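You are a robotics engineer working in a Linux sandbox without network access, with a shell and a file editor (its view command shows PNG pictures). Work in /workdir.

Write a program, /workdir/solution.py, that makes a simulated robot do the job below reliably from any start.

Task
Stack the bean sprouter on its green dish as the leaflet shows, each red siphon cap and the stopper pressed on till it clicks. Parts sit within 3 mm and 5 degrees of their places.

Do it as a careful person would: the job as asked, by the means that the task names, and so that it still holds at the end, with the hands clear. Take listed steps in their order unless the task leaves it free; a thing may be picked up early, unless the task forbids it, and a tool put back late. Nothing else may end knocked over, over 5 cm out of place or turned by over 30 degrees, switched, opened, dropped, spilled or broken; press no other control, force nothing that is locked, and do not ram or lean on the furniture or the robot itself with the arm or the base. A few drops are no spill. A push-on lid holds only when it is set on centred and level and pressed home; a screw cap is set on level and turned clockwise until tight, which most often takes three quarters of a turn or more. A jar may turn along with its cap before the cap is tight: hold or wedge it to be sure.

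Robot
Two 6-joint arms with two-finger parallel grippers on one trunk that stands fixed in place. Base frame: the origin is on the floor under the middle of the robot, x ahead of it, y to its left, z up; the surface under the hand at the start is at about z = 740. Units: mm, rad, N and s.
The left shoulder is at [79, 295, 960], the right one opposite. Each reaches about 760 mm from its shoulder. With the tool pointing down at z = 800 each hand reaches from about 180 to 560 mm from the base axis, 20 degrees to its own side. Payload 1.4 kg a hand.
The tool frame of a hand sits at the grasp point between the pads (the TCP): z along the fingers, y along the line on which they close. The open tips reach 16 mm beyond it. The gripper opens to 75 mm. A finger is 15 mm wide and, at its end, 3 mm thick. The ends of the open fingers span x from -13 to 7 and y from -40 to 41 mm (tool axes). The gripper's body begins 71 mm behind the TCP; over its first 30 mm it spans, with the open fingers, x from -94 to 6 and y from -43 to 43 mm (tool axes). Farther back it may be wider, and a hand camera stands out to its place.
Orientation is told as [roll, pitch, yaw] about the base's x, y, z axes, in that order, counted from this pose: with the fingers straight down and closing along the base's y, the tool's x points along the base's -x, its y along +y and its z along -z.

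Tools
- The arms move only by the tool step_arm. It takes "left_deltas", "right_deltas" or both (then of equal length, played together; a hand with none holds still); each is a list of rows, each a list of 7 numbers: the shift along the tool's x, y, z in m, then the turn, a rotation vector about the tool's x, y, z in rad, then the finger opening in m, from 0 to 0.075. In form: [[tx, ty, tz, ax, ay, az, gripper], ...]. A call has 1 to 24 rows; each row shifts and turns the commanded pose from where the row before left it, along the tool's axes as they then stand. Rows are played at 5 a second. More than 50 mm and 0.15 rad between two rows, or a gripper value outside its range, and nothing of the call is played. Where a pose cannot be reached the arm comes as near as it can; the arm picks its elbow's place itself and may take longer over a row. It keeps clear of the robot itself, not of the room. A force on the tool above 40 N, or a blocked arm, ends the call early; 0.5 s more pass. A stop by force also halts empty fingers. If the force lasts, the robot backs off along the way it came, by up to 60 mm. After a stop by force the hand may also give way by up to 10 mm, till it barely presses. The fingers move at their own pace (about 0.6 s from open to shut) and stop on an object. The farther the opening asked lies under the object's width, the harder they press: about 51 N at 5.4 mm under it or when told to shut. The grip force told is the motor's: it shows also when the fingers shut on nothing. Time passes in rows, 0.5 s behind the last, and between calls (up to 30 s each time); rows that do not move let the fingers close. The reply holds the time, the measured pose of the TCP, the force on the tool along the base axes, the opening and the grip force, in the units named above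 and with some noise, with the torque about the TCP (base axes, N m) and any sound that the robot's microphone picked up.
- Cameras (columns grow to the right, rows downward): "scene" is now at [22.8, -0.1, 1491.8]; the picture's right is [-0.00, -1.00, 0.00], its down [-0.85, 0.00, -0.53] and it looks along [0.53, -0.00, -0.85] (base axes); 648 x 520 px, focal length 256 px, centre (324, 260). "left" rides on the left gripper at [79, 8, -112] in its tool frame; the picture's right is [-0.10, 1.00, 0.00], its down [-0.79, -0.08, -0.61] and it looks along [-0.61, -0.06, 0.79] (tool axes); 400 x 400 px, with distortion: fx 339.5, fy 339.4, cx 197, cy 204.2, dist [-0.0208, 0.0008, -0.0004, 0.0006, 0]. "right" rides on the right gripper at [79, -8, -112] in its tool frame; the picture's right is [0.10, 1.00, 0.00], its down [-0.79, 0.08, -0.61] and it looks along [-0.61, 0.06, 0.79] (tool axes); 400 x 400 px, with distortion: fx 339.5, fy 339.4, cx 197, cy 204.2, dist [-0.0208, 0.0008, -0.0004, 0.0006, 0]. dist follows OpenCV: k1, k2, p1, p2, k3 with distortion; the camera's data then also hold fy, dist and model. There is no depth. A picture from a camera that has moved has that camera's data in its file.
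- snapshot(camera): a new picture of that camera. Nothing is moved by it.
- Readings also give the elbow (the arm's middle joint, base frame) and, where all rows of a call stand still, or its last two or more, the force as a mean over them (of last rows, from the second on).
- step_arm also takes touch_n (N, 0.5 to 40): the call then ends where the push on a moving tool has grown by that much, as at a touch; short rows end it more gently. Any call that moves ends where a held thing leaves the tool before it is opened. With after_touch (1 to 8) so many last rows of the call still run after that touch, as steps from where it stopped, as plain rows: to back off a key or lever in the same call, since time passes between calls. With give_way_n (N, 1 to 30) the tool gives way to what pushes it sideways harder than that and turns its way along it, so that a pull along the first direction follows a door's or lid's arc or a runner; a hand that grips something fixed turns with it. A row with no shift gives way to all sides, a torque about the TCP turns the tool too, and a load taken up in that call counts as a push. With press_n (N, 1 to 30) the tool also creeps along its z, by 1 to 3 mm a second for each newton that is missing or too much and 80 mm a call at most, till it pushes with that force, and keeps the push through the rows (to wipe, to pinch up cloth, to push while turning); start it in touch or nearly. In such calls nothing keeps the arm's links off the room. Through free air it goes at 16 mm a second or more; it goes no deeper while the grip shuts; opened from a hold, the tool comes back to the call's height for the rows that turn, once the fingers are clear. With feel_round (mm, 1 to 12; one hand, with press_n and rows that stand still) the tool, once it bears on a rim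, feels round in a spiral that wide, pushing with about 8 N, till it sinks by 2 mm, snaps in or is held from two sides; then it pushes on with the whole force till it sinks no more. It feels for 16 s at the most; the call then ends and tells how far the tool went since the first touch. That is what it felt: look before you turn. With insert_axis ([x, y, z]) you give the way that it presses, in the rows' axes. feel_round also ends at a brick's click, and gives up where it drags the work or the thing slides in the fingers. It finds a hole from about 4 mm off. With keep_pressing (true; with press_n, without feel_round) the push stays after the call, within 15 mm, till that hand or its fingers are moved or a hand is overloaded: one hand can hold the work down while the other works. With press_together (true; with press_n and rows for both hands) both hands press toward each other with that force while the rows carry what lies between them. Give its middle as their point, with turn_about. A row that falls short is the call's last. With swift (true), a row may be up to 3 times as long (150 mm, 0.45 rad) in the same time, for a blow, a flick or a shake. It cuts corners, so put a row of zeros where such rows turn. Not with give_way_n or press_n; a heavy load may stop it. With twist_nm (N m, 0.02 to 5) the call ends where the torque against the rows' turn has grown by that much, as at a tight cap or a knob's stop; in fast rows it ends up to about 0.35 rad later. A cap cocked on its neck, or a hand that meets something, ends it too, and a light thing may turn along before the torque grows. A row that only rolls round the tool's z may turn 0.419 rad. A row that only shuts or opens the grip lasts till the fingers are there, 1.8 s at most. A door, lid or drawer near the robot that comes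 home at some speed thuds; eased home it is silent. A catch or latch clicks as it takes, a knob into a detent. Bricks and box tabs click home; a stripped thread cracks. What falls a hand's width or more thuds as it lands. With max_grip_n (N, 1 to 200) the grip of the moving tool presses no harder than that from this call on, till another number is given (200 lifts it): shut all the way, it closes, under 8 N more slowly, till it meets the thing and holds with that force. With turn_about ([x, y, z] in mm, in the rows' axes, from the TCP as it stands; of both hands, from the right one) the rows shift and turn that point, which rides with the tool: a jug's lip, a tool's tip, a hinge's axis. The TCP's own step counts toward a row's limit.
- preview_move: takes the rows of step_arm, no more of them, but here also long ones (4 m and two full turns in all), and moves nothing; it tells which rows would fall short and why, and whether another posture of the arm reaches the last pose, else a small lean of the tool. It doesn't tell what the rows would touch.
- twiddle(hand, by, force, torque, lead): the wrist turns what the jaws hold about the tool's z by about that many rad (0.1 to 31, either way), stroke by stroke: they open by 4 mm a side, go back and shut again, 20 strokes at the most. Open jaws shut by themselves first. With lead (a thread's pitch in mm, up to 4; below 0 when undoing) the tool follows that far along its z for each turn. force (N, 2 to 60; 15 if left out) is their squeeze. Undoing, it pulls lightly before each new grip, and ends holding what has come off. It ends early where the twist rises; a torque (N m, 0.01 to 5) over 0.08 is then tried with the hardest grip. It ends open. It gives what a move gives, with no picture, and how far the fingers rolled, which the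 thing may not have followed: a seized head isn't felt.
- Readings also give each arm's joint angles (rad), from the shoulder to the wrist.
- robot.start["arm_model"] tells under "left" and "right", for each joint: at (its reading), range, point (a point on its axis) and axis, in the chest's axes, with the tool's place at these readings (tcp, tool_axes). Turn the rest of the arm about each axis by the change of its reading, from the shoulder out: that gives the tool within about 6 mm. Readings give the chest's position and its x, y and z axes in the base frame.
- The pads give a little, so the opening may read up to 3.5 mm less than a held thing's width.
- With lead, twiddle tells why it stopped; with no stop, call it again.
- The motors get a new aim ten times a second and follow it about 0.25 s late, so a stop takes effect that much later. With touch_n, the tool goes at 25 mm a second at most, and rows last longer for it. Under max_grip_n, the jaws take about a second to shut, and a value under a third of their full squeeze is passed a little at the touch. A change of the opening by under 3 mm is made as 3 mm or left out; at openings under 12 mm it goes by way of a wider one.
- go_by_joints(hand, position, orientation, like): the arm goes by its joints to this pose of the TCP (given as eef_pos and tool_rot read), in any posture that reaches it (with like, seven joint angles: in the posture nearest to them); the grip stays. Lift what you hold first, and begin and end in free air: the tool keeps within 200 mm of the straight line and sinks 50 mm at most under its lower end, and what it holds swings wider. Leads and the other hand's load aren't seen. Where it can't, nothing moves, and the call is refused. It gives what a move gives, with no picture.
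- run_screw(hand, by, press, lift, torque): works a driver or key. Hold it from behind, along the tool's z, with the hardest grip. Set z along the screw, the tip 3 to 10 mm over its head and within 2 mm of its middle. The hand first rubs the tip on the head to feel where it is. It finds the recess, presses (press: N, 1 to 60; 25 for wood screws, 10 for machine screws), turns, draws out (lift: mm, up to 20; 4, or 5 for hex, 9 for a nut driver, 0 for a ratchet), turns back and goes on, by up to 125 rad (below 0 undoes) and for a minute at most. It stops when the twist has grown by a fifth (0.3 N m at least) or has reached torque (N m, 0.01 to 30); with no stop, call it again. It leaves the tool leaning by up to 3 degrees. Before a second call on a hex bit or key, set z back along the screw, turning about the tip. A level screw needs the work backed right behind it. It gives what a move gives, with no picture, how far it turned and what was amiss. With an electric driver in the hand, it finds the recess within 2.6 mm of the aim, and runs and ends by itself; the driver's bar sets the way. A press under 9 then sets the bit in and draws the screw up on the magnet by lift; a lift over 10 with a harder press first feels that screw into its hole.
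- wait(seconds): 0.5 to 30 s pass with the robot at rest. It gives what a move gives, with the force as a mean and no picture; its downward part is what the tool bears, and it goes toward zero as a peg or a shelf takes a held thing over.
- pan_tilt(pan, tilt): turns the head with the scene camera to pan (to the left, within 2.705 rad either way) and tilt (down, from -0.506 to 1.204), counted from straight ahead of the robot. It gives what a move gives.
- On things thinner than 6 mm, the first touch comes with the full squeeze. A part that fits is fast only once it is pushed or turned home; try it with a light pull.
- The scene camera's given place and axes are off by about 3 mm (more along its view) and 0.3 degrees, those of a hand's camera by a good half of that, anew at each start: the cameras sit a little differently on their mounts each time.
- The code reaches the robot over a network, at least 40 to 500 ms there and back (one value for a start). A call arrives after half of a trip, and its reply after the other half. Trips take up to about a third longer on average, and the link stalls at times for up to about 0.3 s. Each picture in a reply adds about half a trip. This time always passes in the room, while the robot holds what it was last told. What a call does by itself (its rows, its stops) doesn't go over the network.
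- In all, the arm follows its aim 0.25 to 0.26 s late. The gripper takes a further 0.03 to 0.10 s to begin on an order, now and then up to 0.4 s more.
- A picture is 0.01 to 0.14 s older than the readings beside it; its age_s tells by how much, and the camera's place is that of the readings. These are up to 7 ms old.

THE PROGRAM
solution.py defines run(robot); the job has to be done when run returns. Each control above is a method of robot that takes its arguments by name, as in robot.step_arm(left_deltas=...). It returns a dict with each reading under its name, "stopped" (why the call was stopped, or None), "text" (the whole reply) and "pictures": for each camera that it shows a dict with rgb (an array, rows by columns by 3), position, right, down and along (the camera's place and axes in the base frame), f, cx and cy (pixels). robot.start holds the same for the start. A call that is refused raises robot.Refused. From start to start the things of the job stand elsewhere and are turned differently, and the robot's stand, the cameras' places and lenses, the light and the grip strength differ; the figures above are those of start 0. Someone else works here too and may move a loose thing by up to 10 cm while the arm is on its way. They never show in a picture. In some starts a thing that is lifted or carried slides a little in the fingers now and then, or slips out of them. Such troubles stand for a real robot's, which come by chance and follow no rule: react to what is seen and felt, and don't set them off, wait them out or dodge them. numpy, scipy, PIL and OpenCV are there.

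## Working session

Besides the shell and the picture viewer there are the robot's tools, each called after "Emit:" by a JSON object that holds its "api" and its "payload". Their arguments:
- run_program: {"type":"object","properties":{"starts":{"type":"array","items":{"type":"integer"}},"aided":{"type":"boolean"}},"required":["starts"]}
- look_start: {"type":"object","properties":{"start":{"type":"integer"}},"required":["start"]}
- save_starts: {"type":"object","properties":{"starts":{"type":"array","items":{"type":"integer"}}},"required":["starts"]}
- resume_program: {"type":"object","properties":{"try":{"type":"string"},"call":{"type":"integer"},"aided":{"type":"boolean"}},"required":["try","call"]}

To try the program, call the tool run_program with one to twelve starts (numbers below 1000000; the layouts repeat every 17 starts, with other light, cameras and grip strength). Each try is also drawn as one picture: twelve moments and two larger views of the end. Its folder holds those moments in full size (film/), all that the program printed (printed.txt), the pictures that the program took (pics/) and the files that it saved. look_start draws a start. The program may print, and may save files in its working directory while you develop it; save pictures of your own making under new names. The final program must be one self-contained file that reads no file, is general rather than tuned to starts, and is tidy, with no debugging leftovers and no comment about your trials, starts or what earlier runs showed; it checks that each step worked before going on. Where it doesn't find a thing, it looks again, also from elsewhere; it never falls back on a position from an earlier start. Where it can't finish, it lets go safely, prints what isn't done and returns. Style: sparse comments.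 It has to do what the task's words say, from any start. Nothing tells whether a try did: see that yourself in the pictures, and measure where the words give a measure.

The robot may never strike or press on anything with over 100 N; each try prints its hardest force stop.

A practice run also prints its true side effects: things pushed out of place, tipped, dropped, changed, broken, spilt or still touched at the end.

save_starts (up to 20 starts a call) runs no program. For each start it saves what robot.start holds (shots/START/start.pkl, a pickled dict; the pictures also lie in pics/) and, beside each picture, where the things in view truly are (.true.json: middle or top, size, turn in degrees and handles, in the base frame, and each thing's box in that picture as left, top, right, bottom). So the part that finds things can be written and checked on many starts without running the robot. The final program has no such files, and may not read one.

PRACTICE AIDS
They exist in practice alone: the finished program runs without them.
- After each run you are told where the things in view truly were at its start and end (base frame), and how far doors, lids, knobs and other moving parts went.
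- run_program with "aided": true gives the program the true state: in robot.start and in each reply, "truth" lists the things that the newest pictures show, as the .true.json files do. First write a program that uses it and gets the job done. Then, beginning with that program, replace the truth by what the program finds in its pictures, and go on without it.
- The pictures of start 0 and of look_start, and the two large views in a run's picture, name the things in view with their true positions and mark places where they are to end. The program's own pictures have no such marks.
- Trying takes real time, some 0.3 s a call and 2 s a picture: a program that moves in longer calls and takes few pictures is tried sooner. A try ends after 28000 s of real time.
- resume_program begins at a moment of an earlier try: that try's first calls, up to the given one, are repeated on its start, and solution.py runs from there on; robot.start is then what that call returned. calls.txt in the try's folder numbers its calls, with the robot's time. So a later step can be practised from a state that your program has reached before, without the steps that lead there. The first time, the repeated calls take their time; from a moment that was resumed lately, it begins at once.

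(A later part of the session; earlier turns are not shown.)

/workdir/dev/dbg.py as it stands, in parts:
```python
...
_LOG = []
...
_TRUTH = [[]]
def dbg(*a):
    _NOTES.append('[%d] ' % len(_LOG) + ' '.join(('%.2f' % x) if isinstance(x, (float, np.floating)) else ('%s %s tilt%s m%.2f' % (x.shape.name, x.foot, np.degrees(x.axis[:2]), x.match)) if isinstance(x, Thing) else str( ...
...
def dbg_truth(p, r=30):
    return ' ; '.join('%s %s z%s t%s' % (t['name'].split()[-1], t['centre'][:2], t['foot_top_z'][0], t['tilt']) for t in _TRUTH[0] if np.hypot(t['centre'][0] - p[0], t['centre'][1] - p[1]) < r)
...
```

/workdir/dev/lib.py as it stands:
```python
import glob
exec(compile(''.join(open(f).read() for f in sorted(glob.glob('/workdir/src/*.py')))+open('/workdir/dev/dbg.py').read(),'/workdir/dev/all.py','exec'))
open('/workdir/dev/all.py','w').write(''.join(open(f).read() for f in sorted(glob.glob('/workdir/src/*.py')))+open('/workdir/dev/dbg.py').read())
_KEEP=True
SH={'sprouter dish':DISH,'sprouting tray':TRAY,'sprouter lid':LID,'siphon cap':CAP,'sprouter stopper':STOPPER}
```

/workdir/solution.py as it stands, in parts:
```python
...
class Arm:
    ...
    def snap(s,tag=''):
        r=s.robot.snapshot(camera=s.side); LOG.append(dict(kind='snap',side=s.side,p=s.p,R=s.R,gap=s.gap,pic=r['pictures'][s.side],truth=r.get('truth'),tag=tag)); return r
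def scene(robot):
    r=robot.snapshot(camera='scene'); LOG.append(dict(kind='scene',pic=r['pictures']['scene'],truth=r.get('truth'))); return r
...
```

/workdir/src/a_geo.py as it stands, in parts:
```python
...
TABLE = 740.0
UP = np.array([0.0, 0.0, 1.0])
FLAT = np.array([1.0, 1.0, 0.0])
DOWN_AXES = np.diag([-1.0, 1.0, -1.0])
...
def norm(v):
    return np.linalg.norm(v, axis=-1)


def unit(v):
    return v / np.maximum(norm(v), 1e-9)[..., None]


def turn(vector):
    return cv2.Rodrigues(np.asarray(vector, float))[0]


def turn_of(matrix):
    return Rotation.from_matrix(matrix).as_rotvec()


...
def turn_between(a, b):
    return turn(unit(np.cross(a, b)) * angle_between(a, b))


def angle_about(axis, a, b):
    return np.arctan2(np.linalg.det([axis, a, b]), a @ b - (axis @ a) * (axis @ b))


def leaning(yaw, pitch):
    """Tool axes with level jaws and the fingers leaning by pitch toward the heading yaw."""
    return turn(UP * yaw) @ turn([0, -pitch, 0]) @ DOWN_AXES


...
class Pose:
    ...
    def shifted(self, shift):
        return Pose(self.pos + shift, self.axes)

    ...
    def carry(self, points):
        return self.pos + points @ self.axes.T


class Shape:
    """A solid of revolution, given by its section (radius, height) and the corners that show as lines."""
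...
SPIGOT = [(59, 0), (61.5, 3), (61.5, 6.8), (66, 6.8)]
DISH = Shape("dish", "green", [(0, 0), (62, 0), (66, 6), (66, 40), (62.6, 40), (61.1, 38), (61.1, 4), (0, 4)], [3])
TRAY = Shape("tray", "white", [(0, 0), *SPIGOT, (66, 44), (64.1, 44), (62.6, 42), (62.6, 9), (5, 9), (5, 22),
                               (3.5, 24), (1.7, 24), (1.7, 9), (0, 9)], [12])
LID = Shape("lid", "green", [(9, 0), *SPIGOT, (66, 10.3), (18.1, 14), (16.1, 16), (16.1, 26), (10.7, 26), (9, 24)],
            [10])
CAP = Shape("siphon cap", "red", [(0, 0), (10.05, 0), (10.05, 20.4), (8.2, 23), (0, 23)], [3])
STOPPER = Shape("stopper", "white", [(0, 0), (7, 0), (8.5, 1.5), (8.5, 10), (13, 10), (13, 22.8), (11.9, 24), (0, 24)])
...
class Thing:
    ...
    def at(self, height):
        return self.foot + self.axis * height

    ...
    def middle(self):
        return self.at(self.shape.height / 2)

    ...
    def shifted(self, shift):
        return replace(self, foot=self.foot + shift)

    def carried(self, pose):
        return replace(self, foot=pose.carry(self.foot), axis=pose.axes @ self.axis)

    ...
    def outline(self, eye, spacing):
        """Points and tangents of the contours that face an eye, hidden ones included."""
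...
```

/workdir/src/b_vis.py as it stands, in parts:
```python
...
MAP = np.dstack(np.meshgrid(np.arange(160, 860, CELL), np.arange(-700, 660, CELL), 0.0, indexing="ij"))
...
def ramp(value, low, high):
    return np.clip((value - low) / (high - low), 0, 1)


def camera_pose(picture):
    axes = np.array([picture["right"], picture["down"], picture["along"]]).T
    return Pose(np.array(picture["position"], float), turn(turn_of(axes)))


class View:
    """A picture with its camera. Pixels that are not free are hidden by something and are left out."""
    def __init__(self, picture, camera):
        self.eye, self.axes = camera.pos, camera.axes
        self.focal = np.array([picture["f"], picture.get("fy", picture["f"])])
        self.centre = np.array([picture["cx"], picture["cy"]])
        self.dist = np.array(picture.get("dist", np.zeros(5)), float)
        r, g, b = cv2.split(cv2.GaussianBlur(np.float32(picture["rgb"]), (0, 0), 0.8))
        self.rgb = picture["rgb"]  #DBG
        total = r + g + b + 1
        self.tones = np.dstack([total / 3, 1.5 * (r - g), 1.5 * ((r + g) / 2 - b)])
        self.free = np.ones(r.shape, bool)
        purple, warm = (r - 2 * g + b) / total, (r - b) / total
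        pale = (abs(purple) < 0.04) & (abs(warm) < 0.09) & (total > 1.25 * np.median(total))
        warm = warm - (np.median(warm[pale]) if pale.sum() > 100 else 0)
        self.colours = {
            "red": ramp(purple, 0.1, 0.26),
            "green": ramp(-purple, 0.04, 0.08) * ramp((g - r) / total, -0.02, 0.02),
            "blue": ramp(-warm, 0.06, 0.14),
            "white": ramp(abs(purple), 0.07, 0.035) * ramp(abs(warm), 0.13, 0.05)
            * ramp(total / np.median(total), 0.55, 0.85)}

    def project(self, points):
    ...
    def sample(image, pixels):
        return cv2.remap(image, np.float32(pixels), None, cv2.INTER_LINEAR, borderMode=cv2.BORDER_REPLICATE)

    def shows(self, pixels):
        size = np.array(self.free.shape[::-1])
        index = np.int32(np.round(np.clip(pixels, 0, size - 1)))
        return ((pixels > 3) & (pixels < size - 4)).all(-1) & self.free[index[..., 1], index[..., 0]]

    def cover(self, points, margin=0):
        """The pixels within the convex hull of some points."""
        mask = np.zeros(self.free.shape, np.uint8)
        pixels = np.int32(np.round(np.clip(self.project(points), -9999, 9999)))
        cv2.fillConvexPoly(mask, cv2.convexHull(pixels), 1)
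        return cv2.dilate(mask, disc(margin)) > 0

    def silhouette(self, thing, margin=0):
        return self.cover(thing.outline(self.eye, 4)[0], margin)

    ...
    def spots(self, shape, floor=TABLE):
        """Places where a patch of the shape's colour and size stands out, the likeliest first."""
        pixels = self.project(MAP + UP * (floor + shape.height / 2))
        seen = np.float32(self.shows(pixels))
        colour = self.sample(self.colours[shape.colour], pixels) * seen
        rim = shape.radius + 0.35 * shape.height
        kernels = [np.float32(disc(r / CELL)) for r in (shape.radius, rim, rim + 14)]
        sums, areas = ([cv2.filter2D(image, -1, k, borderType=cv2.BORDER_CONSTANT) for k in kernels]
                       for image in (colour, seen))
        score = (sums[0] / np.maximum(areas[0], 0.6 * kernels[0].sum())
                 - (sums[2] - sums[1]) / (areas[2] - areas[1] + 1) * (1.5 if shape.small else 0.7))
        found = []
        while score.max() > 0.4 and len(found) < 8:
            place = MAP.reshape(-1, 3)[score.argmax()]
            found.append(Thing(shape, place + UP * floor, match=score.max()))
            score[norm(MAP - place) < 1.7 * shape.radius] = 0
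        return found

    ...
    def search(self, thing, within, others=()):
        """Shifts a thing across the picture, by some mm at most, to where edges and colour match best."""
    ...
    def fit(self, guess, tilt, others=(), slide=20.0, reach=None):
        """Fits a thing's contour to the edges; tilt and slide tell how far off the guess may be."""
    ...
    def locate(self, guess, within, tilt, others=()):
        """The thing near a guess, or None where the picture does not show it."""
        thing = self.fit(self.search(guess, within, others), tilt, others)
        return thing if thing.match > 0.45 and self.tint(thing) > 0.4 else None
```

View /workdir/m0.png

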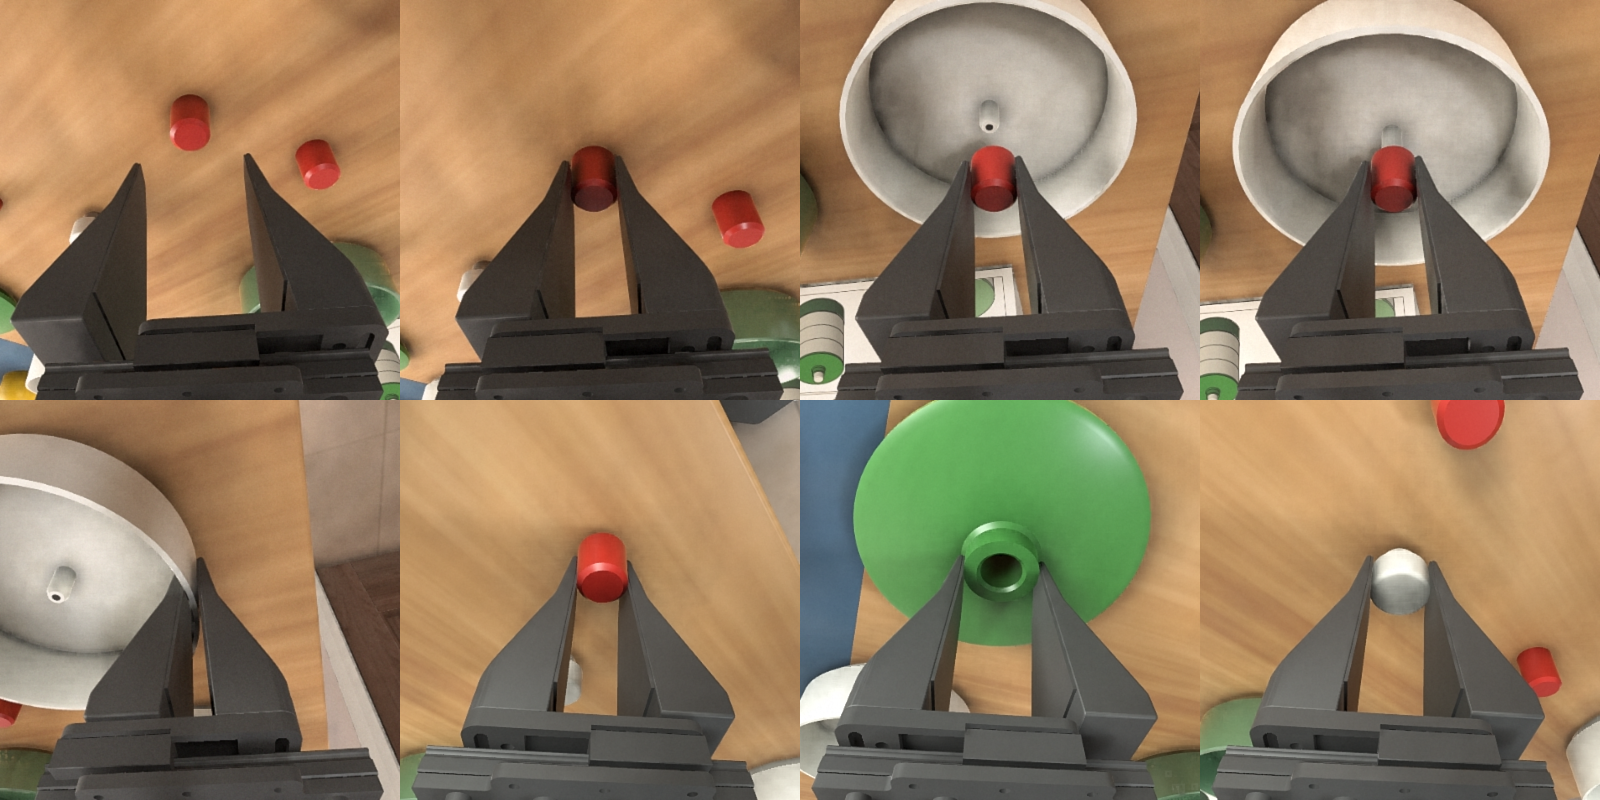

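```bash
cd /workdir/src; python3 - <<'EOF'
s=open('b_vis.py').read()
s=s.replace('''        self.colours = {
            "red": ramp(purple, 0.1, 0.26),
            "green": ramp(-purple, 0.04, 0.08) * ramp((g - r) / total, -0.02, 0.02),
''','''        green, vivid = ramp(-purple, 0.04, 0.08) * ramp((g - r) / total, -0.02, 0.02), ramp(-purple, 0.22, 0.32)
        self.colours = {
            "red": ramp(purple, 0.1, 0.26),
            "dull green": green * (1 - 0.35 * vivid),
            "vivid green": green * (0.65 + 0.35 * vivid),
''')
s=s.replace("while score.max() > 0.4 and len(found) < 8:","while score.max() > (0.45 if shape is CAP else 0.7) and len(found) < 6:")
open('b_vis.py','w').write(s)
s=open('a_geo.py').read()
s=s.replace('''DISH = Shape("dish", "green", [(0, 0), (62, 0), (66, 6), (66, 40), (62.6, 40), (61.1, 38), (61.1, 4), (0, 4)], [3])''','''DISH = Shape("dish", "dull green", [(0, 0), (62, 0), (66, 6), (66, 40), (62.6, 40), (61.1, 38), (61.1, 4), (0, 4)], [3])''')
s=s.replace('''LID = Shape("lid", "green", [(9, 0), *SPIGOT, (66, 10.3), (18.1, 14), (16.1, 16), (16.1, 26), (10.7, 26), (9, 24)],
            [10])''','''LID = Shape("lid", "vivid green", [(9, 0), *SPIGOT, (66, 10.3), (18.1, 14), (16.1, 16), (16.1, 26), (10.7, 26),
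                                   (9, 24)], [10])''')
open('a_geo.py','w').write(s)
EOF
cat > c_arm.py <<'EOF'
# Arms

JOINTS = [0, 1, 3, 4, 5, 6]
JOINT_STIFFNESS = np.array([80, 80, 80, 10, 10, 10]) * 1e3
FINGER = np.array([[-60, 0, -80], [-65.7, 2.2, -55.8], [-7.9, 0, 14.9], [6.6, 0.5, 16.9], [5.6, 3.2, 12],
                   [5.9, 7.3, -12.2], [6.7, 24.4, -55.2], [7, 27, -68]])
PALM = np.array(list(itertools.product((-94, -60, -27, 6), (-48, 0, 48), (-71, -110, -160, -220))), float)
CAMERA = np.array([(x, y, z) for x, z in ((96, -99), (112, -120), (60, -125), (30, -130)) for y in (-32, 0, 32)], float)


class Trouble(Exception):
    """A step did not work; it may be tried again."""


def fingers(gap):
    """Points along the outline of each finger, in tool axes."""
    points = np.vstack([np.linspace(a, b, int(norm(b - a) / 9) + 2) for a, b in zip(FINGER, FINGER[1:])])
    return [(points + [0, gap / 2, 0]) * [1, side, 1] for side in (-1, 1)]


def hand_points(gap):
    return np.vstack([*fingers(gap), PALM, CAMERA])


def column(thing):
    """The upright cylinder (x, y, radius, top) that holds a thing."""
    radius = thing.shape.radius + 0.25 * thing.shape.height * np.sin(thing.tilt)
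    return [*thing.middle[:2], radius, thing.middle[2] + thing.half_height]


def gaps(points, columns):
    """How far each point is beside and above each column."""
    columns = np.reshape(columns, (-1, 4))
    return norm(points[:, None, :2] - columns[:, :2]) - columns[:, 2], points[:, None, 2] - columns[:, 3]


def clearance(points, columns):
    return np.maximum(*gaps(points, columns)).min(initial=999)


def lift_over(points, columns, side, top):
    beside, above = gaps(points, columns)
    return (top - above[beside < side]).max(initial=0)


class Chain:
    """Closed-form kinematics of one arm, built from the robot's arm model."""

    def __init__(self, start, side):
        model, chest = start["arm_model"][side], np.array(start["chest position"])
        self.at = np.array(model["at"])[JOINTS]
        self.range = np.array(model["range"])[JOINTS]
        self.point = np.array(model["point"])[JOINTS] + chest
        self.axis = unit(np.array(model["axis"])[JOINTS])
        self.tool = Pose(np.array(model["tcp"]) + chest, turn(turn_of(np.array(model["tool_axes"]).T)))
        self.wrist = self.point[5] + self.axis[5] * (self.axis[5] @ (self.point[4] - self.point[5]))

    def forward(self, q):
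        rot, shift = np.eye(3), np.zeros(3)
        for point, axis, angle in zip(self.point, self.axis, q - self.at):
            step = turn(axis * angle)
            shift, rot = shift + rot @ (point - step @ point), rot @ step
        return Pose(rot @ self.tool.pos + shift, rot @ self.tool.axes)

    def inverse(self, pose):
        """Joint angles for a pose, and the reach that the arm has to spare there."""
        a, p = self.axis, self.point
        rot = pose.axes @ self.tool.axes.T
        wrist = pose.pos + rot @ (self.wrist - self.tool.pos)
        base = angle_about(a[0], self.wrist - p[0], wrist - p[0])
        back = turn(-a[0] * base)
        rot, wrist = back @ rot, p[0] + back @ (wrist - p[0])
        roll_axis = rot @ a[5]
        side = np.sign(np.linalg.det([a[1], a[4], a[5]]))
        swing = side * (np.arcsin(np.clip(a[1] @ roll_axis, -1, 1)) - np.arcsin(a[1] @ a[5]))
        swung = turn(a[4] * swing)
        pitch = angle_about(a[1], swung @ a[5], roll_axis)
        pitched = turn(a[1] * pitch)
        roll = angle_about(a[5], a[4], swung.T @ pitched.T @ rot @ a[4])
        span = wrist - pitched @ (self.wrist - p[3]) - p[1]
        upper, fore = p[2] - p[1], p[3] - p[2]
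        cosine = (span @ span - upper @ upper - fore @ fore) / (2 * norm(upper) * norm(fore))
        bent = angle_about(a[1], upper, fore)
        elbow = np.sign(bent) * np.arccos(np.clip(cosine, -1, 1)) - bent
        shoulder = angle_about(a[1], upper + turn(a[1] * elbow) @ fore, span)
        q = self.at + [base, shoulder, elbow, pitch - shoulder - elbow, swing, roll]
        q[5] = (q[5] + np.pi) % (2 * np.pi) - np.pi
        return q, norm(upper) + norm(fore) - norm(span)

    def slack(self, pose):
        """How well a pose is reached, in mm of reach or its like in joint travel; below 0 it is not."""
        q, spare = self.inverse(pose)
        travel = np.minimum(q - self.range[:, 0], self.range[:, 1] - q).min()
        return min(spare - 5, 200 * (travel - 0.03))

    def pushing(self, pose, force):
        """The pose to command so that the soft joints bear straight down on something at this pose."""
        q = self.inverse(pose)[0]
        levers = np.array([self.forward(q + step).pos[2] - self.forward(q).pos[2] for step in 1e-4 * np.eye(6)]) / 1e-4
        return self.forward(q - force * levers / JOINT_STIFFNESS)


class Arm:
    """One arm. Its readings are off by a bias and a lean, which it learns from looking at level things."""

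    def __init__(self, robot, side):
        self.robot, self.side, self.sign = robot, side, 1 if side == "left" else -1
        self.chain = Chain(robot.start, side)
        self.shoulder = self.chain.point[0] * FLAT
        self.bias, self.lean = np.zeros(3), np.zeros(3)
        self.held, self.clicked = None, False
        self.read(robot.start)
        self.command, self.opening = self.reading, 75
        camera, tool = camera_pose(robot.start["pictures"][side]), self.reading.inverse()
        self.mount = Pose(tool.carry(camera.pos), tool.axes @ camera.axes)
        self.rest = Pose(np.array([250, 490 * self.sign, TABLE + 250]), leaning(0.8 * self.sign, 0.17))

    def read(self, reply):
        axes = Rotation.from_euler("xyz", reply[self.side + "_tool_rot"]).as_matrix() @ DOWN_AXES
        self.reading = Pose(np.array(reply[self.side + "_eef_pos"], float), axes)
        self.gap = reply[self.side + "_finger_gap"]
        self.force = np.array(reply[self.side + "_contact_force"])  #DBG

    def heading(self, pos):
        return np.arctan2(*(pos - self.shoulder)[1::-1])

    def outward(self, pos):
        return unit(pos * FLAT - self.shoulder)

    def true(self, reading):
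        lean = turn(UP * self.heading(reading.pos)) @ self.lean
        return Pose(reading.pos + self.bias, turn(lean) @ reading.axes)

    def as_read(self, pose):
        lean = turn(UP * self.heading(pose.pos - self.bias)) @ self.lean
        return Pose(pose.pos - self.bias, turn(-lean) @ pose.axes)

    @property
    def pose(self):
        return self.true(self.reading)

    @property
    def aim(self):
        return self.true(self.command)

    def register(self, seen, known):
        """Learns the errors of the readings from how a level thing at a known place was seen."""
        pos, level = self.pose.pos, turn_between(seen.axis, UP)
        self.lean = self.lean + turn(-UP * self.heading(pos)) @ turn_of(level)
        self.bias = self.bias + known.foot - pos - level @ (seen.foot - pos)
        dbg("register", self.side, seen, "lean", np.degrees(self.lean), "bias", self.bias)  #DBG

    def body_room(self, pose):
        camera = pose.carry(self.mount.pos) - self.bias
        return min(norm(camera * FLAT - self.shoulder) - 135, camera[0] - 165)

    def slack(self, pose):
        return min(self.chain.slack(self.as_read(pose)), self.body_room(pose))

    def reachable(self, pose):
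        """The pose, drawn in or out as far as needed to be in reach."""
        for _ in range(80):
            if self.slack(pose) >= 0:
                return pose
            pose = pose.shifted(self.outward(pose.pos) * (3 if self.body_room(pose) < 0 else -3))
        raise Trouble(f"a pose is out of the {self.side} arm's reach")

    def play(self, commands):
        rows = []
        for command in commands:
            shift, rot = self.command.inverse().carry(command.pos), self.command.axes.T @ command.axes
            rows.append([float(x) for x in (*shift / 1000, *turn_of(rot), self.opening / 1000)])
            self.command = command
        for first in range(0, len(rows), 24):
            reply = self.robot.step_arm(**{self.side + "_deltas": rows[first:first + 24]})
            self.read(reply)
            self.clicked |= any(line.startswith("heard") and "snap" in line for line in reply["text"].splitlines())
            if reply["stopped"] or "out of reach" in reply["text"]:
                self.command = self.reading
                raise Trouble(f"the {self.side} arm stopped: {reply['stopped'] or 'out of reach'}")

    def follow(self, poses, step=30.0, pause=0):
        """Moves through poses in straight lines, by so many mm a row, and pauses for some rows."""
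        commands = [self.command]
        for pose in poses:
            start, end = commands[-1], self.as_read(pose)
            shift, swing = end.pos - start.pos, turn_of(end.axes @ start.axes.T)
            count = int(max(norm(shift) / step, norm(swing) / 0.13)) + 1
            for t in np.arange(1, count + 1) / count:
                commands.append(Pose(start.pos + t * shift, turn(t * swing) @ start.axes))
        self.play(commands[1:] + commands[-1:] * pause)

    def nudge(self, shift, swing=(0, 0, 0), step=5.0):
        self.follow([self.reachable(Pose(self.aim.pos + shift, turn(swing) @ self.aim.axes))], step, pause=1)

    def settle(self, pos):
        """Works off what sag and friction leave between the tool and its goal."""
        for _ in range(4):
            if norm(pos - self.pose.pos) < 1.2:
                break
            self.nudge(np.clip(0.7 * (pos - self.pose.pos), -4, 4))

    def set_grip(self, opening):
        self.opening = opening
        self.play([self.command] * 3)

    def body(self, gap):
        points = hand_points(gap)
        return points if self.held is None else np.vstack([points, self.held.outline(self.mount.pos, 15)[0]])

    def travel(self, goal, columns):
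        """Goes up, swings about the shoulder just clear of the columns, and comes down on the goal."""
        start, goal = self.aim, self.reachable(goal)
        points = start.inverse().carry(self.pose.carry(self.body(max(self.gap, self.opening))))
        sweep = self.heading(goal.pos) - self.heading(start.pos)
        shift = turn(-UP * sweep) @ (goal.pos - self.shoulder) + self.shoulder - start.pos
        twist = self.chain.inverse(goal)[0][5] - self.chain.inverse(start)[0][5]
        twist = twist * self.chain.axis[5] @ self.chain.tool.axes
        swing = turn_of(turn(-UP * sweep) @ goal.axes @ turn(-twist) @ start.axes.T)
        path = []
        for t in np.linspace(0, 1, int(norm(goal.carry(points) - start.carry(points)).max() / 22) + 2):
            about = turn(UP * sweep * t)
            path.append(Pose(self.shoulder + about @ (start.pos + t * shift - self.shoulder),
                             about @ turn(t * swing) @ start.axes @ turn(t * twist)))
        columns = [*columns, [0, 0, 9999, TABLE]]
        heights = np.array([pose.pos[2] + lift_over(pose.carry(points), columns, 22, 22) for pose in path])
        heights = np.minimum(np.maximum.accumulate(heights), np.maximum.accumulate(heights[::-1])[::-1])
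        path = [self.reachable(pose.shifted(UP * (z - pose.pos[2]))) for pose, z in zip(path, heights)]
        self.follow([*path, goal], 30 if self.held else 45, pause=2)

    def look(self):
        picture = self.robot.snapshot(camera=self.side)["pictures"][self.side]
        camera, back = camera_pose(picture), self.mount.inverse()
        self.reading = Pose(camera.carry(back.pos), camera.axes @ back.axes)
        view = View(picture, Pose(self.pose.carry(self.mount.pos), self.pose.axes @ self.mount.axes))
        view.free[int(view.centre[1] + 0.29 * view.focal[1]):] = False
        for finger in fingers(self.gap):
            view.free &= ~view.cover(self.pose.carry(finger), 9)
        return view

    def find_held(self, view, within):
        """Measures anew how the held thing sits in the fingers; tells whether it is still seen there."""
        guess, free = self.held.carried(self.pose), view.free
        if guess.shape.small:
            view.free = np.ones_like(free)
        thing = view.locate(guess, within, 0.02 if guess.shape.small else 0.05)
        view.free = free
        if thing:
            self.held = thing.carried(self.pose.inverse())
        return thing is not None


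EOF
cat > d_job.py <<'EOF'
# The job

ORDER = [TRAY, CAP, TRAY, CAP, TRAY, CAP, LID, STOPPER]
STACK_HEIGHT = 172
GRIP_HEIGHT = {DISH: 30, TRAY: 34, LID: 32, CAP: 23.5, STOPPER: 29.5}
GRIP_RADIUS = {DISH: 64, TRAY: 64.5, LID: 0, CAP: 0, STOPPER: 0}
GRIP_WIDTH = {DISH: 4.6, TRAY: 4.4, LID: 31.7, CAP: 19.7, STOPPER: 25}
FIT_DEPTH = {TRAY: 6.8, LID: 6.8, CAP: 16, STOPPER: 10}
PIPE_HEIGHT = 24
JAW_ROOM = 24


@dataclass(eq=False)
class Grasp:
    arm: Arm
    yaw: float
    pitch: float
    cost: float = 0.0

    def on(self, thing):
        reach = turn(UP * self.yaw) @ [-5, self.arm.sign * GRIP_RADIUS[thing.shape], GRIP_HEIGHT[thing.shape]]
        tilt = turn_between(UP, thing.axis)
        return Pose(thing.foot + tilt @ reach, tilt @ leaning(self.yaw, self.pitch))


def strain(arm, pose, shape, columns, rise):
    """What it costs to grip or let go at a pose and to rise from it; infinite where that cannot be done."""
    slack = min(arm.slack(pose), arm.slack(pose.shifted(UP * rise)))
    if slack < 2:
        return np.inf
    room = clearance(pose.carry(hand_points(GRIP_WIDTH[shape] + JAW_ROOM)), columns)
    return np.inf if room < 1 else (max(0, 25 - slack) / 10) ** 2 + (max(0, 18 - room) / 5) ** 2


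def placing(arm, held, target, spin=0.0):
    """The tool pose that brings a held thing to a target, the hand facing outward but for some spin."""
    axes = turn_between(DOWN_AXES @ held.axis, target.axis) @ DOWN_AXES
    pos = target.foot
    for _ in range(3):
        across = turn(UP * (arm.heading(pos) + spin))[:, 1]
        axes = turn(target.axis * angle_about(target.axis, axes[:, 1], across)) @ axes
        pos = target.foot - axes @ held.foot
    return Pose(pos, axes)


def seat_on(under, shape):
    mouth = PIPE_HEIGHT if shape is CAP else under.shape.height
    return Thing(shape, under.at(mouth - FIT_DEPTH[shape]), under.axis)


def misfit(thing, seat):
    """How far a thing is beside its seat (x, y) and above it (z)."""
    return turn_between(seat.axis, UP) @ (thing.foot - seat.foot)


class Job:
    def __init__(self, robot):
        self.robot = robot
        self.arms = [Arm(robot, "left"), Arm(robot, "right")]
        self.stack, self.loose, self.clutter = [], [], []
        self.todo = list(ORDER)
        self.scene = None

    def other(self, arm):
        return self.arms[arm is self.arms[0]]

    def columns(self, without=None):
        things = [t for t in self.loose + self.stack if t is not without]
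        return [column(t) for t in things] + self.clutter

    def park(self, *arms):
        for arm in arms or self.arms:
            if norm(arm.aim.pos - arm.rest.pos) > 40:
                arm.travel(arm.rest, self.columns())

    # Finding things

    def survey(self):
        self.park()
        picture = self.robot.snapshot(camera="scene")["pictures"]["scene"]
        view = self.scene = View(picture, camera_pose(picture))
        if len(self.stack) < 2:
            self.stack = self.detect(view, DISH, 1)
        else:
            for thing in self.stack:
                view.free &= ~view.silhouette(thing, 3)
        self.loose = []
        for shape in (LID, TRAY, CAP, STOPPER):
            self.loose += self.detect(view, shape, self.todo.count(shape))
        self.clutter = self.things_on_mat(view)
        dbg("survey", *self.stack, "|", *self.loose, len(self.clutter))  #DBG
        if not self.stack:
            raise Trouble("the dish is not in sight")

    @staticmethod
    def detect(view, shape, count):
        found = []
        for spot in view.spots(shape) if count else []:
            thing = spot if shape.small else view.fit(view.search(spot, 14), 0.02, slide=5, reach=3)
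            if len(found) < count and (shape.small or spot.match * thing.match > 0.55):
                ray = thing.middle - view.eye
                found.append(spot.shifted(view.eye + ray * (spot.middle - view.eye)[2] / ray[2] - spot.middle))
                view.free &= ~view.silhouette(thing, 1)
        return found

    @staticmethod
    def things_on_mat(view):
        pixels = view.project(MAP + UP * TABLE)
        mat = ndimage.binary_opening(view.sample(view.colours["blue"], pixels) > 0.5, iterations=4)
        hull = np.zeros(mat.shape, np.uint8)
        if mat.any():
            cv2.fillConvexPoly(hull, cv2.convexHull(cv2.findNonZero(np.uint8(mat))), 1)
        taken = ndimage.binary_opening((hull > 0) & ~mat & view.shows(pixels), iterations=5)
        return [[x, y, 10, TABLE + 80] for x, y, _ in MAP[::8, ::8][taken[::8, ::8]]]

    # Planning

    def best_grasp(self, thing, target, columns, arms=None):
        """The easiest grasp from which a thing can also be put at its target, or None."""
        best = Grasp(None, 0, 0, np.inf)
        options = []
        for arm, spin, pitch in itertools.product(arms or self.arms, range(-100, 101, 20), range(0, 46, 5)):
            yaw = arm.heading(thing.foot) + np.radians(spin)
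            cost = (spin / 55) ** 2 + ((pitch - 15) / 14) ** 2 + norm(thing.foot * FLAT - arm.shoulder) / 1000
            options.append(Grasp(arm, yaw, np.radians(pitch), cost))
        for grasp in sorted(options, key=lambda g: g.cost):
            if grasp.cost >= best.cost:
                break
            pose = grasp.on(thing)
            grasp.cost += strain(grasp.arm, pose, thing.shape, columns, 70)
            if grasp.cost < best.cost:
                end = placing(grasp.arm, thing.carried(pose.inverse()), target)
                around = [c for c in columns if norm(c[:2] - target.foot[:2]) > 20]
                grasp.cost += strain(grasp.arm, end, thing.shape, around, 40)
            best = min(best, grasp, key=lambda g: g.cost)
        return best if best.arm else None

    def free_places(self, thing, room):
        """Places between the parts, and so on the table, where a thing would have some room around it."""
        parts = np.float32([t.foot[:2] for t in self.loose + self.stack])
        self.span = cv2.convexHull(np.vstack([parts, getattr(self, "span", parts).reshape(-1, 2)]))
        places = MAP[::6, ::6].reshape(-1, 3) + UP * TABLE
        places = places[[cv2.pointPolygonTest(self.span, tuple(p[:2]), False) > 0 for p in places]]
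        return places[gaps(places, self.columns(thing))[0].min(1) > thing.shape.radius + room]

    def blocked(self, thing, site):
        """Whether a full stack at the site would crowd a thing, hide it or keep the hands from it."""
        away = norm((thing.foot - site) * FLAT)
        if away > 300:
            return False
        sight = np.linspace(thing.middle, self.scene.eye, 60)
        tower = [*site[:2], DISH.radius, TABLE + STACK_HEIGHT]
        if thing.shape.small and (away < DISH.radius + 35 or clearance(sight, [tower]) < 18):
            return True
        columns = [column(t) for t in self.loose if norm(t.foot - thing.foot) > 1 and t.shape.small] + [tower]
        grasp = self.best_grasp(thing, Thing(thing.shape, site + UP * 120), columns)
        return grasp is None or grasp.cost > 7

    def choose_site(self):
        """Where both arms can build with ease, and the small parts that have to make way for that."""
        dish = self.stack[0]
        sites = np.vstack([dish.foot, self.free_places(dish, 28)])
        reach = np.array([norm(sites * FLAT - arm.shoulder) for arm in self.arms])
        costs = (np.maximum(0, reach.max(0) - 485) / 35) ** 2 + (np.maximum(0, 460 - reach.min(0)) / 30) ** 2
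        costs[1:] += 1.5 + norm(sites[1:] - dish.foot) / 300
        crowd = sum(norm(sites - t.foot) < DISH.radius + 35 for t in self.loose)
        best = np.inf, dish.foot, []
        for k in np.argsort(costs + crowd)[:40]:
            if costs[k] + crowd[k] < best[0]:
                way = [t for t in self.loose if self.blocked(t, sites[k])]
                cost = costs[k] + sum(1 if t.shape.small else 10 for t in way)
                best = min(best, (cost, sites[k], [t for t in way if t.shape.small]), key=lambda b: b[0])
        dbg("site", best[0], best[1], *best[2])  #DBG
        return best[1:]

    def spare_place(self, thing, site):
        places = self.free_places(thing, 32)
        places = places[norm(places - site) > DISH.radius + thing.shape.radius + 50]
        near = np.min([norm(places * FLAT - arm.shoulder) for arm in self.arms], 0)
        for place in places[np.argsort(norm(places - thing.foot) + 2 * abs(near - 400))][:40]:
            target = Thing(thing.shape, place)
            if not self.blocked(target, site) and self.best_grasp(thing, target, self.columns(thing)):
                return target
        raise Trouble(f"there is no room to put the {thing.shape.name} down")

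    # Handling

    def pick(self, thing, target):
        shape, columns = thing.shape, self.columns(thing)
        grasp = self.best_grasp(thing, target, columns)
        if grasp is None:
            raise Trouble(f"no hand can get at the {shape.name}")
        arm = grasp.arm
        dbg("PICK", thing, arm.side, np.degrees([grasp.yaw - arm.heading(thing.foot), grasp.pitch]), grasp.cost)  #DBG
        self.park(self.other(arm))
        arm.opening = GRIP_WIDTH[shape] + JAW_ROOM
        seen = thing
        for back, rise, within in ((35, 65, 30), (0, 42, 10)):
            arm.travel(grasp.on(seen).shifted(turn(UP * grasp.yaw) @ [-back, 0, rise]), columns + [column(seen)])
            seen = arm.look().locate(seen, within, 0.01 if shape.small else 0.05)
            dbg("  seen", seen, dbg_truth(thing.foot))  #DBG
            if seen is None:
                raise Trouble(f"the {shape.name} is not where it was")
        pose = grasp.on(seen)
        arm.follow([pose.shifted(UP * 30), pose], 8, pause=1)
        arm.settle(pose.pos)
        dbg("  at grasp", arm.pose.pos - pose.pos, "lag", arm.pose.pos - arm.aim.pos)  #DBG
        arm.set_grip(0)
        arm.held = seen.carried(arm.pose.inverse())
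        dbg("  gap", arm.gap, arm.held)  #DBG
        if abs(arm.gap - GRIP_WIDTH[shape]) > 3 or not arm.find_held(arm.look(), 8):
            self.release(arm)
            raise Trouble(f"the grip on the {shape.name} failed")
        dbg("  held", arm.held)  #DBG
        self.loose.remove(thing)
        arm.nudge(UP * (45 if shape is DISH else 25), step=8)
        return arm

    def release(self, arm):
        shape, arm.held = arm.held.shape, None
        arm.nudge(UP * max(0, arm.pose.pos[2] - arm.aim.pos[2] - 3))
        arm.set_grip(GRIP_WIDTH[shape] + JAW_ROOM)
        arm.nudge(UP * 45, step=10)

    def lower(self, arm, depth):
        """Lowers the hand by about some depth, until it rests lightly on something."""
        arm.nudge(-UP * (depth + 7), step=3)
        for _ in range(6):
            if arm.pose.pos[2] - arm.aim.pos[2] > 6.5:
                return
            arm.nudge(-UP * 4, step=2)
        raise Trouble("nothing was felt under the hand")

    def put_down(self, arm, target):
        pose = placing(arm, arm.held, target)
        rise = 50 if target.shape is DISH else 25
        dbg("PUT", target)  #DBG
        arm.travel(pose.shifted(UP * rise), self.columns())
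        self.lower(arm, rise)
        dbg("  down at", arm.pose.pos - pose.pos, "lag", arm.pose.pos - arm.aim.pos)  #DBG
        self.release(arm)
        self.loose.append(target)

    def viewpoint(self, arm, point, distance, pitch):
        """The pose from which the hand's camera has a point in the clear part of its picture."""
        axes = leaning(arm.heading(point), np.radians(pitch))
        return Pose(point - axes @ arm.mount.carry(distance * unit(np.array([0, -0.24, 1]))), axes)

    def sight_stack(self, arm):
        """Looks at the top of the stack from close by and sets the arm's readings right by it."""
        top = self.stack[-1]
        arm.opening = 75
        arm.travel(self.viewpoint(arm, top.middle, 215, 22), self.columns())
        seen = arm.look().locate(top, 35, 0.1)
        if seen is None:
            raise Trouble(f"the {top.shape.name} is not where it was")
        arm.register(seen, top)

    def watch(self, watcher):
        """A picture from one hand in which the other hand is left out."""
        view, arm = watcher.look(), self.other(watcher)
        view.eye, view.axes = self.frame.carry(view.eye), self.frame.axes @ view.axes
        for part in (*fingers(arm.gap), PALM, CAMERA):
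            view.free &= ~view.cover(arm.pose.carry(part), 4)
        return view

    def post_watcher(self, watcher):
        top = self.stack[-1]
        watcher.opening = 75
        watcher.travel(self.viewpoint(watcher, top.at(top.shape.height + 10), 320, 28), self.columns())
        seen = watcher.look().locate(top, 30, 0.05)
        dbg("  watcher sees", seen)  #DBG
        if seen is None:
            raise Trouble(f"the {top.shape.name} is not where it was")
        level = turn_between(seen.axis, UP)
        self.frame = Pose(top.foot - level @ seen.foot, level)

    def measure(self, arm, within):
        """The held part and its seat, as one picture shows them."""
        shape, top = arm.held.shape, self.stack[-1]
        if shape.small:
            view = arm.look()
            part = arm.held.carried(arm.pose) if arm.find_held(view, 5) else None
            under = part and view.locate(top, within, 0.03, [part])
        else:
            view = self.watch(self.other(arm))
            part = view.locate(arm.held.carried(arm.pose), within, 0.05, [top])
            under = top
            dbg("     under", part and view.fit(top, 0.005, [part], slide=1, reach=3))  #DBG
        if part is None or under is None:
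            raise Trouble(f"the {shape.name} and its seat are not both in sight")
        dbg("     off", misfit(part, seat_on(under, shape)), part, under, "lag", arm.pose.pos - arm.aim.pos, "held", arm.held.foot, "|", dbg_truth(top.foot))  #DBG
        return part, seat_on(under, shape)

    def insert(self, arm):
        """Steers the held part over its seat by sight and lowers it in."""
        shape = arm.held.shape
        depth = FIT_DEPTH[shape]
        for k, hover in enumerate((14, 11, 9, 7.5, 6.5, 5.5, 5, 4.5, 4, 4, 4)):
            part, seat = self.measure(arm, 6 if k else 15)
            off = misfit(part, seat)
            if k >= 2 and norm(off * FLAT) < 0.8 + 0.05 * k and off[2] < depth + 12:
                break
            swing = turn_between(part.axis, seat.axis) if k < 2 else np.eye(3)
            lever = arm.pose.pos - part.foot
            shift = (UP * (depth + hover) - off) * (0.65 if k else 1)
            arm.nudge(shift + swing @ lever - lever, turn_of(swing))
        self.lower(arm, off[2])
        off = misfit(*self.measure(arm, 5))
        return off[2] < (5 if shape.small else 2.5)

    def press(self, arm):
        """Bears down harder and harder until the part clicks home."""
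        rest, arm.clicked = arm.reading, False
        for force in range(8, 33, 3):
            done = arm.clicked
            arm.follow([arm.true(arm.chain.pushing(rest, force))], 5, pause=1)
            dbg("     press", force, arm.force, arm.reading.pos - rest.pos, np.degrees(turn_of(arm.reading.axes @ rest.axes.T)), arm.clicked)  #DBG
            if done:
                break
        arm.follow([arm.true(arm.chain.pushing(rest, f)) for f in np.linspace(force, 1, 5)], 12, pause=1)
        return arm.clicked

    def prepare(self):
        """Brings the dish to where both hands can work on it, and the small parts out of its way."""
        for _ in range(8):
            site, way = self.choose_site()
            dish = self.stack[0]
            if way:
                thing, target = way[0], self.spare_place(way[0], site)
            elif norm(site - dish.foot) > 1:
                thing, target = self.stack.pop(), Thing(DISH, site)
                self.loose.append(thing)
            else:
                break
            self.put_down(self.pick(thing, target), target)
            self.survey()
        for arm in self.arms:
            self.sight_stack(arm)
            self.park(arm)

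    def add(self, shape):
        self.survey()
        if len(self.stack) == 1:
            self.prepare()
        seat = seat_on(self.stack[-1], shape)
        grasps = {t: self.best_grasp(t, seat, self.columns(t)) for t in self.loose if t.shape is shape}
        if not any(grasps.values()):
            raise Trouble(f"no {shape.name} is in sight and in reach")
        arm = self.pick(min((t for t in grasps if grasps[t]), key=lambda t: grasps[t].cost), seat)
        if not shape.small:
            self.post_watcher(self.other(arm))
        arm.travel(placing(arm, arm.held, seat).shifted(UP * (FIT_DEPTH[shape] + 24)), self.columns())
        if not shape.small:
            arm.find_held(arm.look(), 12)
            dbg("  held", arm.held)  #DBG
        for _ in range(3):
            if self.insert(arm):
                break
            arm.nudge(UP * 25)
        else:
            raise Trouble(f"the {shape.name} does not go in")
        if shape.small and not self.press(arm):
            dbg("NO CLICK")  #DBG
        self.release(arm)
        if shape.small:
            dbg("  after", arm.look().locate(seat, 8, 0.01), dbg_truth(seat.foot))  #DBG
        else:
            part = self.watch(self.other(arm)).locate(seat, 6, 0.05, self.stack[-1:])
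            dbg("  after", part and misfit(part, seat), part, dbg_truth(seat.foot))  #DBG
            self.stack.append(seat)
            self.park(self.other(arm))
            self.sight_stack(arm)

    def build(self):
        while self.todo:
            for _ in range(3):
                try:
                    self.add(self.todo[0])
                    break
                except Trouble as trouble:
                    dbg("TROUBLE", trouble)  #DBG
                    if any(arm.held for arm in self.arms):
                        raise
            else:
                raise Trouble("gave up")
            self.todo.pop(0)
        self.park()


def run(robot):
    job = Job(robot)
    try:
        job.build()
    except Trouble as trouble:
        print("Not done:", ", ".join(shape.name for shape in job.todo), "-", trouble)
EOF
cat > /workdir/dev/rec.py <<'EOF'


class _Rec:
    def __init__(s, robot):
        s._r = robot; s.start = robot.start; s.Refused = robot.Refused
    def __getattr__(s, name):
        def call(**kw):
            try: r = getattr(s._r, name)(**kw)
            except s.Refused as e:
                _LOG.append((name, kw, 'REFUSED %s' % e)); dbg('REFUSED', e); raise
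            _LOG.append((name, kw, r))
            if name == 'snapshot' and r.get('truth'): _TRUTH[0] = r['truth']
            if name != 'snapshot':
                extra = [l for l in r['text'].split('\n') if not l.startswith(('left_', 'right_', 'chest', 'head', 'clock')) and 'joints allow' not in l]
                if extra: dbg('   !!', extra, 't=%s' % r.get('clock'))
            return r
        return call
_run = run
def run(robot):
    import traceback
    try: _run(_Rec(robot))
    except Exception: dbg(traceback.format_exc()); raise
    finally:
        if not globals().get('_KEEP'):
            _pk.dump((robot.start, _LOG), open('log.pkl', 'wb')); open('notes.txt', 'w').write('\n'.join(_NOTES) + '\n')
            for n in _NOTES:
                if 'TROUBLE' in n or 'NO CLICK' in n: print(n[:150])
EOF
cat > /workdir/dev/build.sh <<'EOF'
#!/bin/bash
cd /workdir
if [ "$1" = final ]; then cat src/*.py | grep -v '#DBG' > solution.py; else cat src/*.py dev/dbg.py dev/rec.py > solution.py; fi
python3 -m py_compile solution.py && wc -l solution.py
mkdir -p dev/hist; cp solution.py dev/hist/$(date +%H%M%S)_$1.py
EOF
chmod +x /workdir/dev/build.sh; /workdir/dev/build.sh
cd /workdir/dev; cat > t12.py <<'EOF'
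from lib import *
import lib,pickle,time
st=pickle.load(open('../shots/0/start.pkl','rb'))
class R:
    start=st
    def snapshot(s,camera): return {'pictures':{'scene':s.pic}}
for d in sorted(glob.glob('/workdir/runs/00[89]*')):
    e=[e for e in pickle.load(open(d+'/log.pkl','rb')) if e['kind']=='scene'][0]
    r=R(); r.pic=e['pic']; j=Job(r); j.park=lambda *a:None
    t0=time.time(); j.survey(); t1=time.time(); out=[]; d0=j.stack[0].foot
    for i in range(8):
        site,way=j.choose_site()
        if way:
            t=j.spare_place(way[0],site); out.append('%s->%s'%(way[0].foot[:2].round(),t.foot[:2])); j.loose.remove(way[0]); j.loose.append(t)
        elif norm(site-j.stack[0].foot)>1: j.stack=[Thing(DISH,site)]
        else: break
    t2=time.time(); o2=[]
    for sh in ORDER:
        seat=seat_on(j.stack[-1],sh); G={t:j.best_grasp(t,seat,j.columns(t)) for t in j.loose if t.shape is sh}
        if not any(G.values()): o2.append('FAIL'); break
        t=min((t for t in G if G[t]),key=lambda t:G[t].cost); g=G[t]; j.loose.remove(t)
        o2.append('%s%d/%d:%.1f'%(g.arm.side[0],round(np.degrees(g.yaw-g.arm.heading(t.foot))),round(np.degrees(g.pitch)),g.cost))
        if not sh.small: j.stack.append(seat)
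    print(d[-2:],'%.1f %.1f %.1f'%(t1-t0,t2-t1,time.time()-t2),len(j.clutter),d0[:2].round(),site[:2].round(),len(out),' '.join(o2))
EOF
python3 t12.py
```

```text
1035 solution.py
17 2.1 1.3 0.9 159 [588.  82.] [412. -16.] 1 l0/15:0.3 l0/15:0.4 r-20/20:0.8 l0/15:0.4 l40/25:1.6 r80/30:6.1 r0/15:0.3 l-80/35:5.3
18 2.5 0.5 0.7 155 [545. -38.] [448.  44.] 0 l0/15:0.3 r20/20:0.6 l0/15:0.5 l0/20:0.6 r0/20:1.0 l20/40:3.7 r0/25:1.0 r20/35:3.0
19 2.2 0.4 0.6 151 [514.  72.] [436.  -4.] 0 l0/15:0.3 l0/15:0.5 l20/20:0.9 l0/35:2.8 r-20/35:2.8 l0/45:6.7 r0/20:0.5 l0/20:0.5
20 1.8 0.3 0.5 133 [551. 106.] [460.  20.] 0 l0/15:0.3 l0/15:0.4 l0/15:0.5 l0/15:0.5 r-40/25:1.6 l0/35:2.5 l0/20:0.6 r0/25:1.3
21 2.4 1.9 2.6 151 [640.  58.] [592.   8.] 0 l0/35:2.5 l0/35:2.7 l0/40:3.8 l0/40:3.6 r-20/40:5.4 l0/40:4.0 l0/45:5.2 l0/45:5.3
22 1.7 0.5 0.7 149 [509. 135.] [460.  80.] 0 l0/15:0.3 l0/15:0.3 l0/20:0.7 r0/25:1.3 r-20/35:2.9 r60/45:6.3 l0/15:0.5 l40/15:0.9
23 1.9 0.3 0.3 145 [502.  42.] [436.   8.] 0 l0/15:0.3 l0/15:0.3 l0/15:0.5 l20/30:1.7 r0/20:0.6 l0/30:1.7 r0/20:0.4 l20/20:0.6
24 2.4 1.5 3.1 158 [601. -53.] [580.  -4.] 0 l0/35:2.4 r0/35:2.5 r0/35:2.7 r0/35:2.9 l0/40:3.7 l20/40:3.9 r0/45:5.0 r0/45:5.1
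25 2.4 0.6 0.6 143 [541.  49.] [472.  -4.] 0 l-20/15:0.4 r0/15:0.3 l0/20:0.6 l0/20:0.5 r-20/20:1.0 l-20/25:1.0 r0/25:0.8 r-20/35:2.8
26 2.4 1.1 1.2 146 [486. 108.] [436.  92.] 0 l0/15:0.3 l0/15:0.4 l0/15:0.5 l20/15:0.6 r0/25:1.6 r60/45:6.3 l0/30:1.7 l0/15:0.4
27 2.6 1.0 1.3 152 [604.  68.] [508.   8.] 0 l0/20:0.5 l0/20:0.6 l40/25:1.7 l0/30:1.6 r-20/35:2.8 l-40/40:4.2 l0/30:1.7 l20/30:2.2
28 2.5 1.3 0.9 159 [583. -39.] [508.  -4.] 0 l0/20:0.6 r0/20:0.5 l20/25:1.2 r0/30:1.6 r-20/30:1.9 l20/40:3.8 r0/30:1.5 r0/30:2.0
29 2.5 2.2 3.0 162 [619.   7.] [568.  -4.] 0 r-20/30:2.3 r0/30:2.2 l0/35:2.4 r0/35:2.5 l0/40:3.8 r-20/35:3.4 r0/40:3.7 l0/45:5.1
30 2.5 4.2 0.4 150 [481.  51.] [436.  -4.] 1 l0/15:0.3 l0/15:0.3 l0/15:0.5 l0/15:0.3 r0/20:0.7 l0/35:2.6 r0/20:0.5 l20/20:0.7Traceback (most recent call last):
  File "/workdir/dev/t12.py", line 14, in <module>
    t=j.spare_place(way[0],site); out.append('%s->%s'%(way[0].foot[:2].round(),t.foot[:2])); j.loose.remove(way[0]); j.loose.append(t)
  File "/workdir/dev/all.py", line 766, in spare_place
    raise Trouble(f"there is no room to put the {thing.shape.name} down")
lib.Trouble: there is no room to put the siphon cap down
```

Emit:
{"api": "run_program", "payload": {"starts": [23], "aided": true}}

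```text
start 23: the program ran to its end; ended at 253 s after 142 calls; force stops 0; side effects: sprouter tray2 is still touched; picture: runs/010_start23/film.png
truly, at the start (base frame, mm): sprouter dish middle [503.0, 38.0, 760.0], turned -2.0 degrees; sprouting tray middle [311.0, 301.0, 762.0], turned -11.0 degrees; sprouting tray middle [515.0, 353.0, 762.0], turned -31.0 degrees; sprouting tray middle [559.0, -176.0, 762.0], turned 108.0 degrees; sprouter lid middle [354.0, -175.0, 753.0], turned 31.0 degrees; siphon cap middle [330.0, 38.0, 751.0], turned -86.0 degrees; siphon cap middle [622.0, 151.0, 751.0], turned 18.0 degrees; siphon cap middle [289.0, 122.0, 751.0], turned -21.0 degrees; sprouter stopper middle [407.0, 139.0, 752.0], turned 153.0 degrees; squeezer strainer middle [340.0, -350.0, 754.0], turned -90.0 degrees; squeezer cover middle [530.0, -360.0, 777.0], turned -90.0 degrees
truly, at the end (base frame, mm): sprouter dish middle [360.0, -87.0, 760.0], turned -8.0 degrees; sprouting tray middle [359.0, -88.0, 795.0], turned -44.0 degrees; sprouting tray middle [434.0, 19.0, 804.0], turned -65.0 degrees; sprouting tray middle [559.0, -176.0, 762.0], turned 108.0 degrees; sprouter lid middle [339.0, -216.0, 753.0], turned 44.0 degrees; siphon cap middle [330.0, 38.0, 751.0], turned -86.0 degrees; siphon cap middle [622.0, 151.0, 751.0], turned 18.0 degrees; siphon cap middle [359.0, -88.0, 792.0], turned -23.0 degrees; sprouter stopper middle [407.0, 139.0, 752.0], turned 153.0 degrees; bean sprouter leaflet middle [812.0, 51.0, 873.0], turned -90.0 degrees; squeezer strainer middle [340.0, -350.0, 754.0], turned -90.0 degrees; lemon cone middle [310.0, -460.0, 765.0], turned -90.0 degrees
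Not done: tray, siphon cap, tray, siphon cap, lid, stopper - nothing was felt under the hand
[142] TROUBLE nothing was felt under the hand
```

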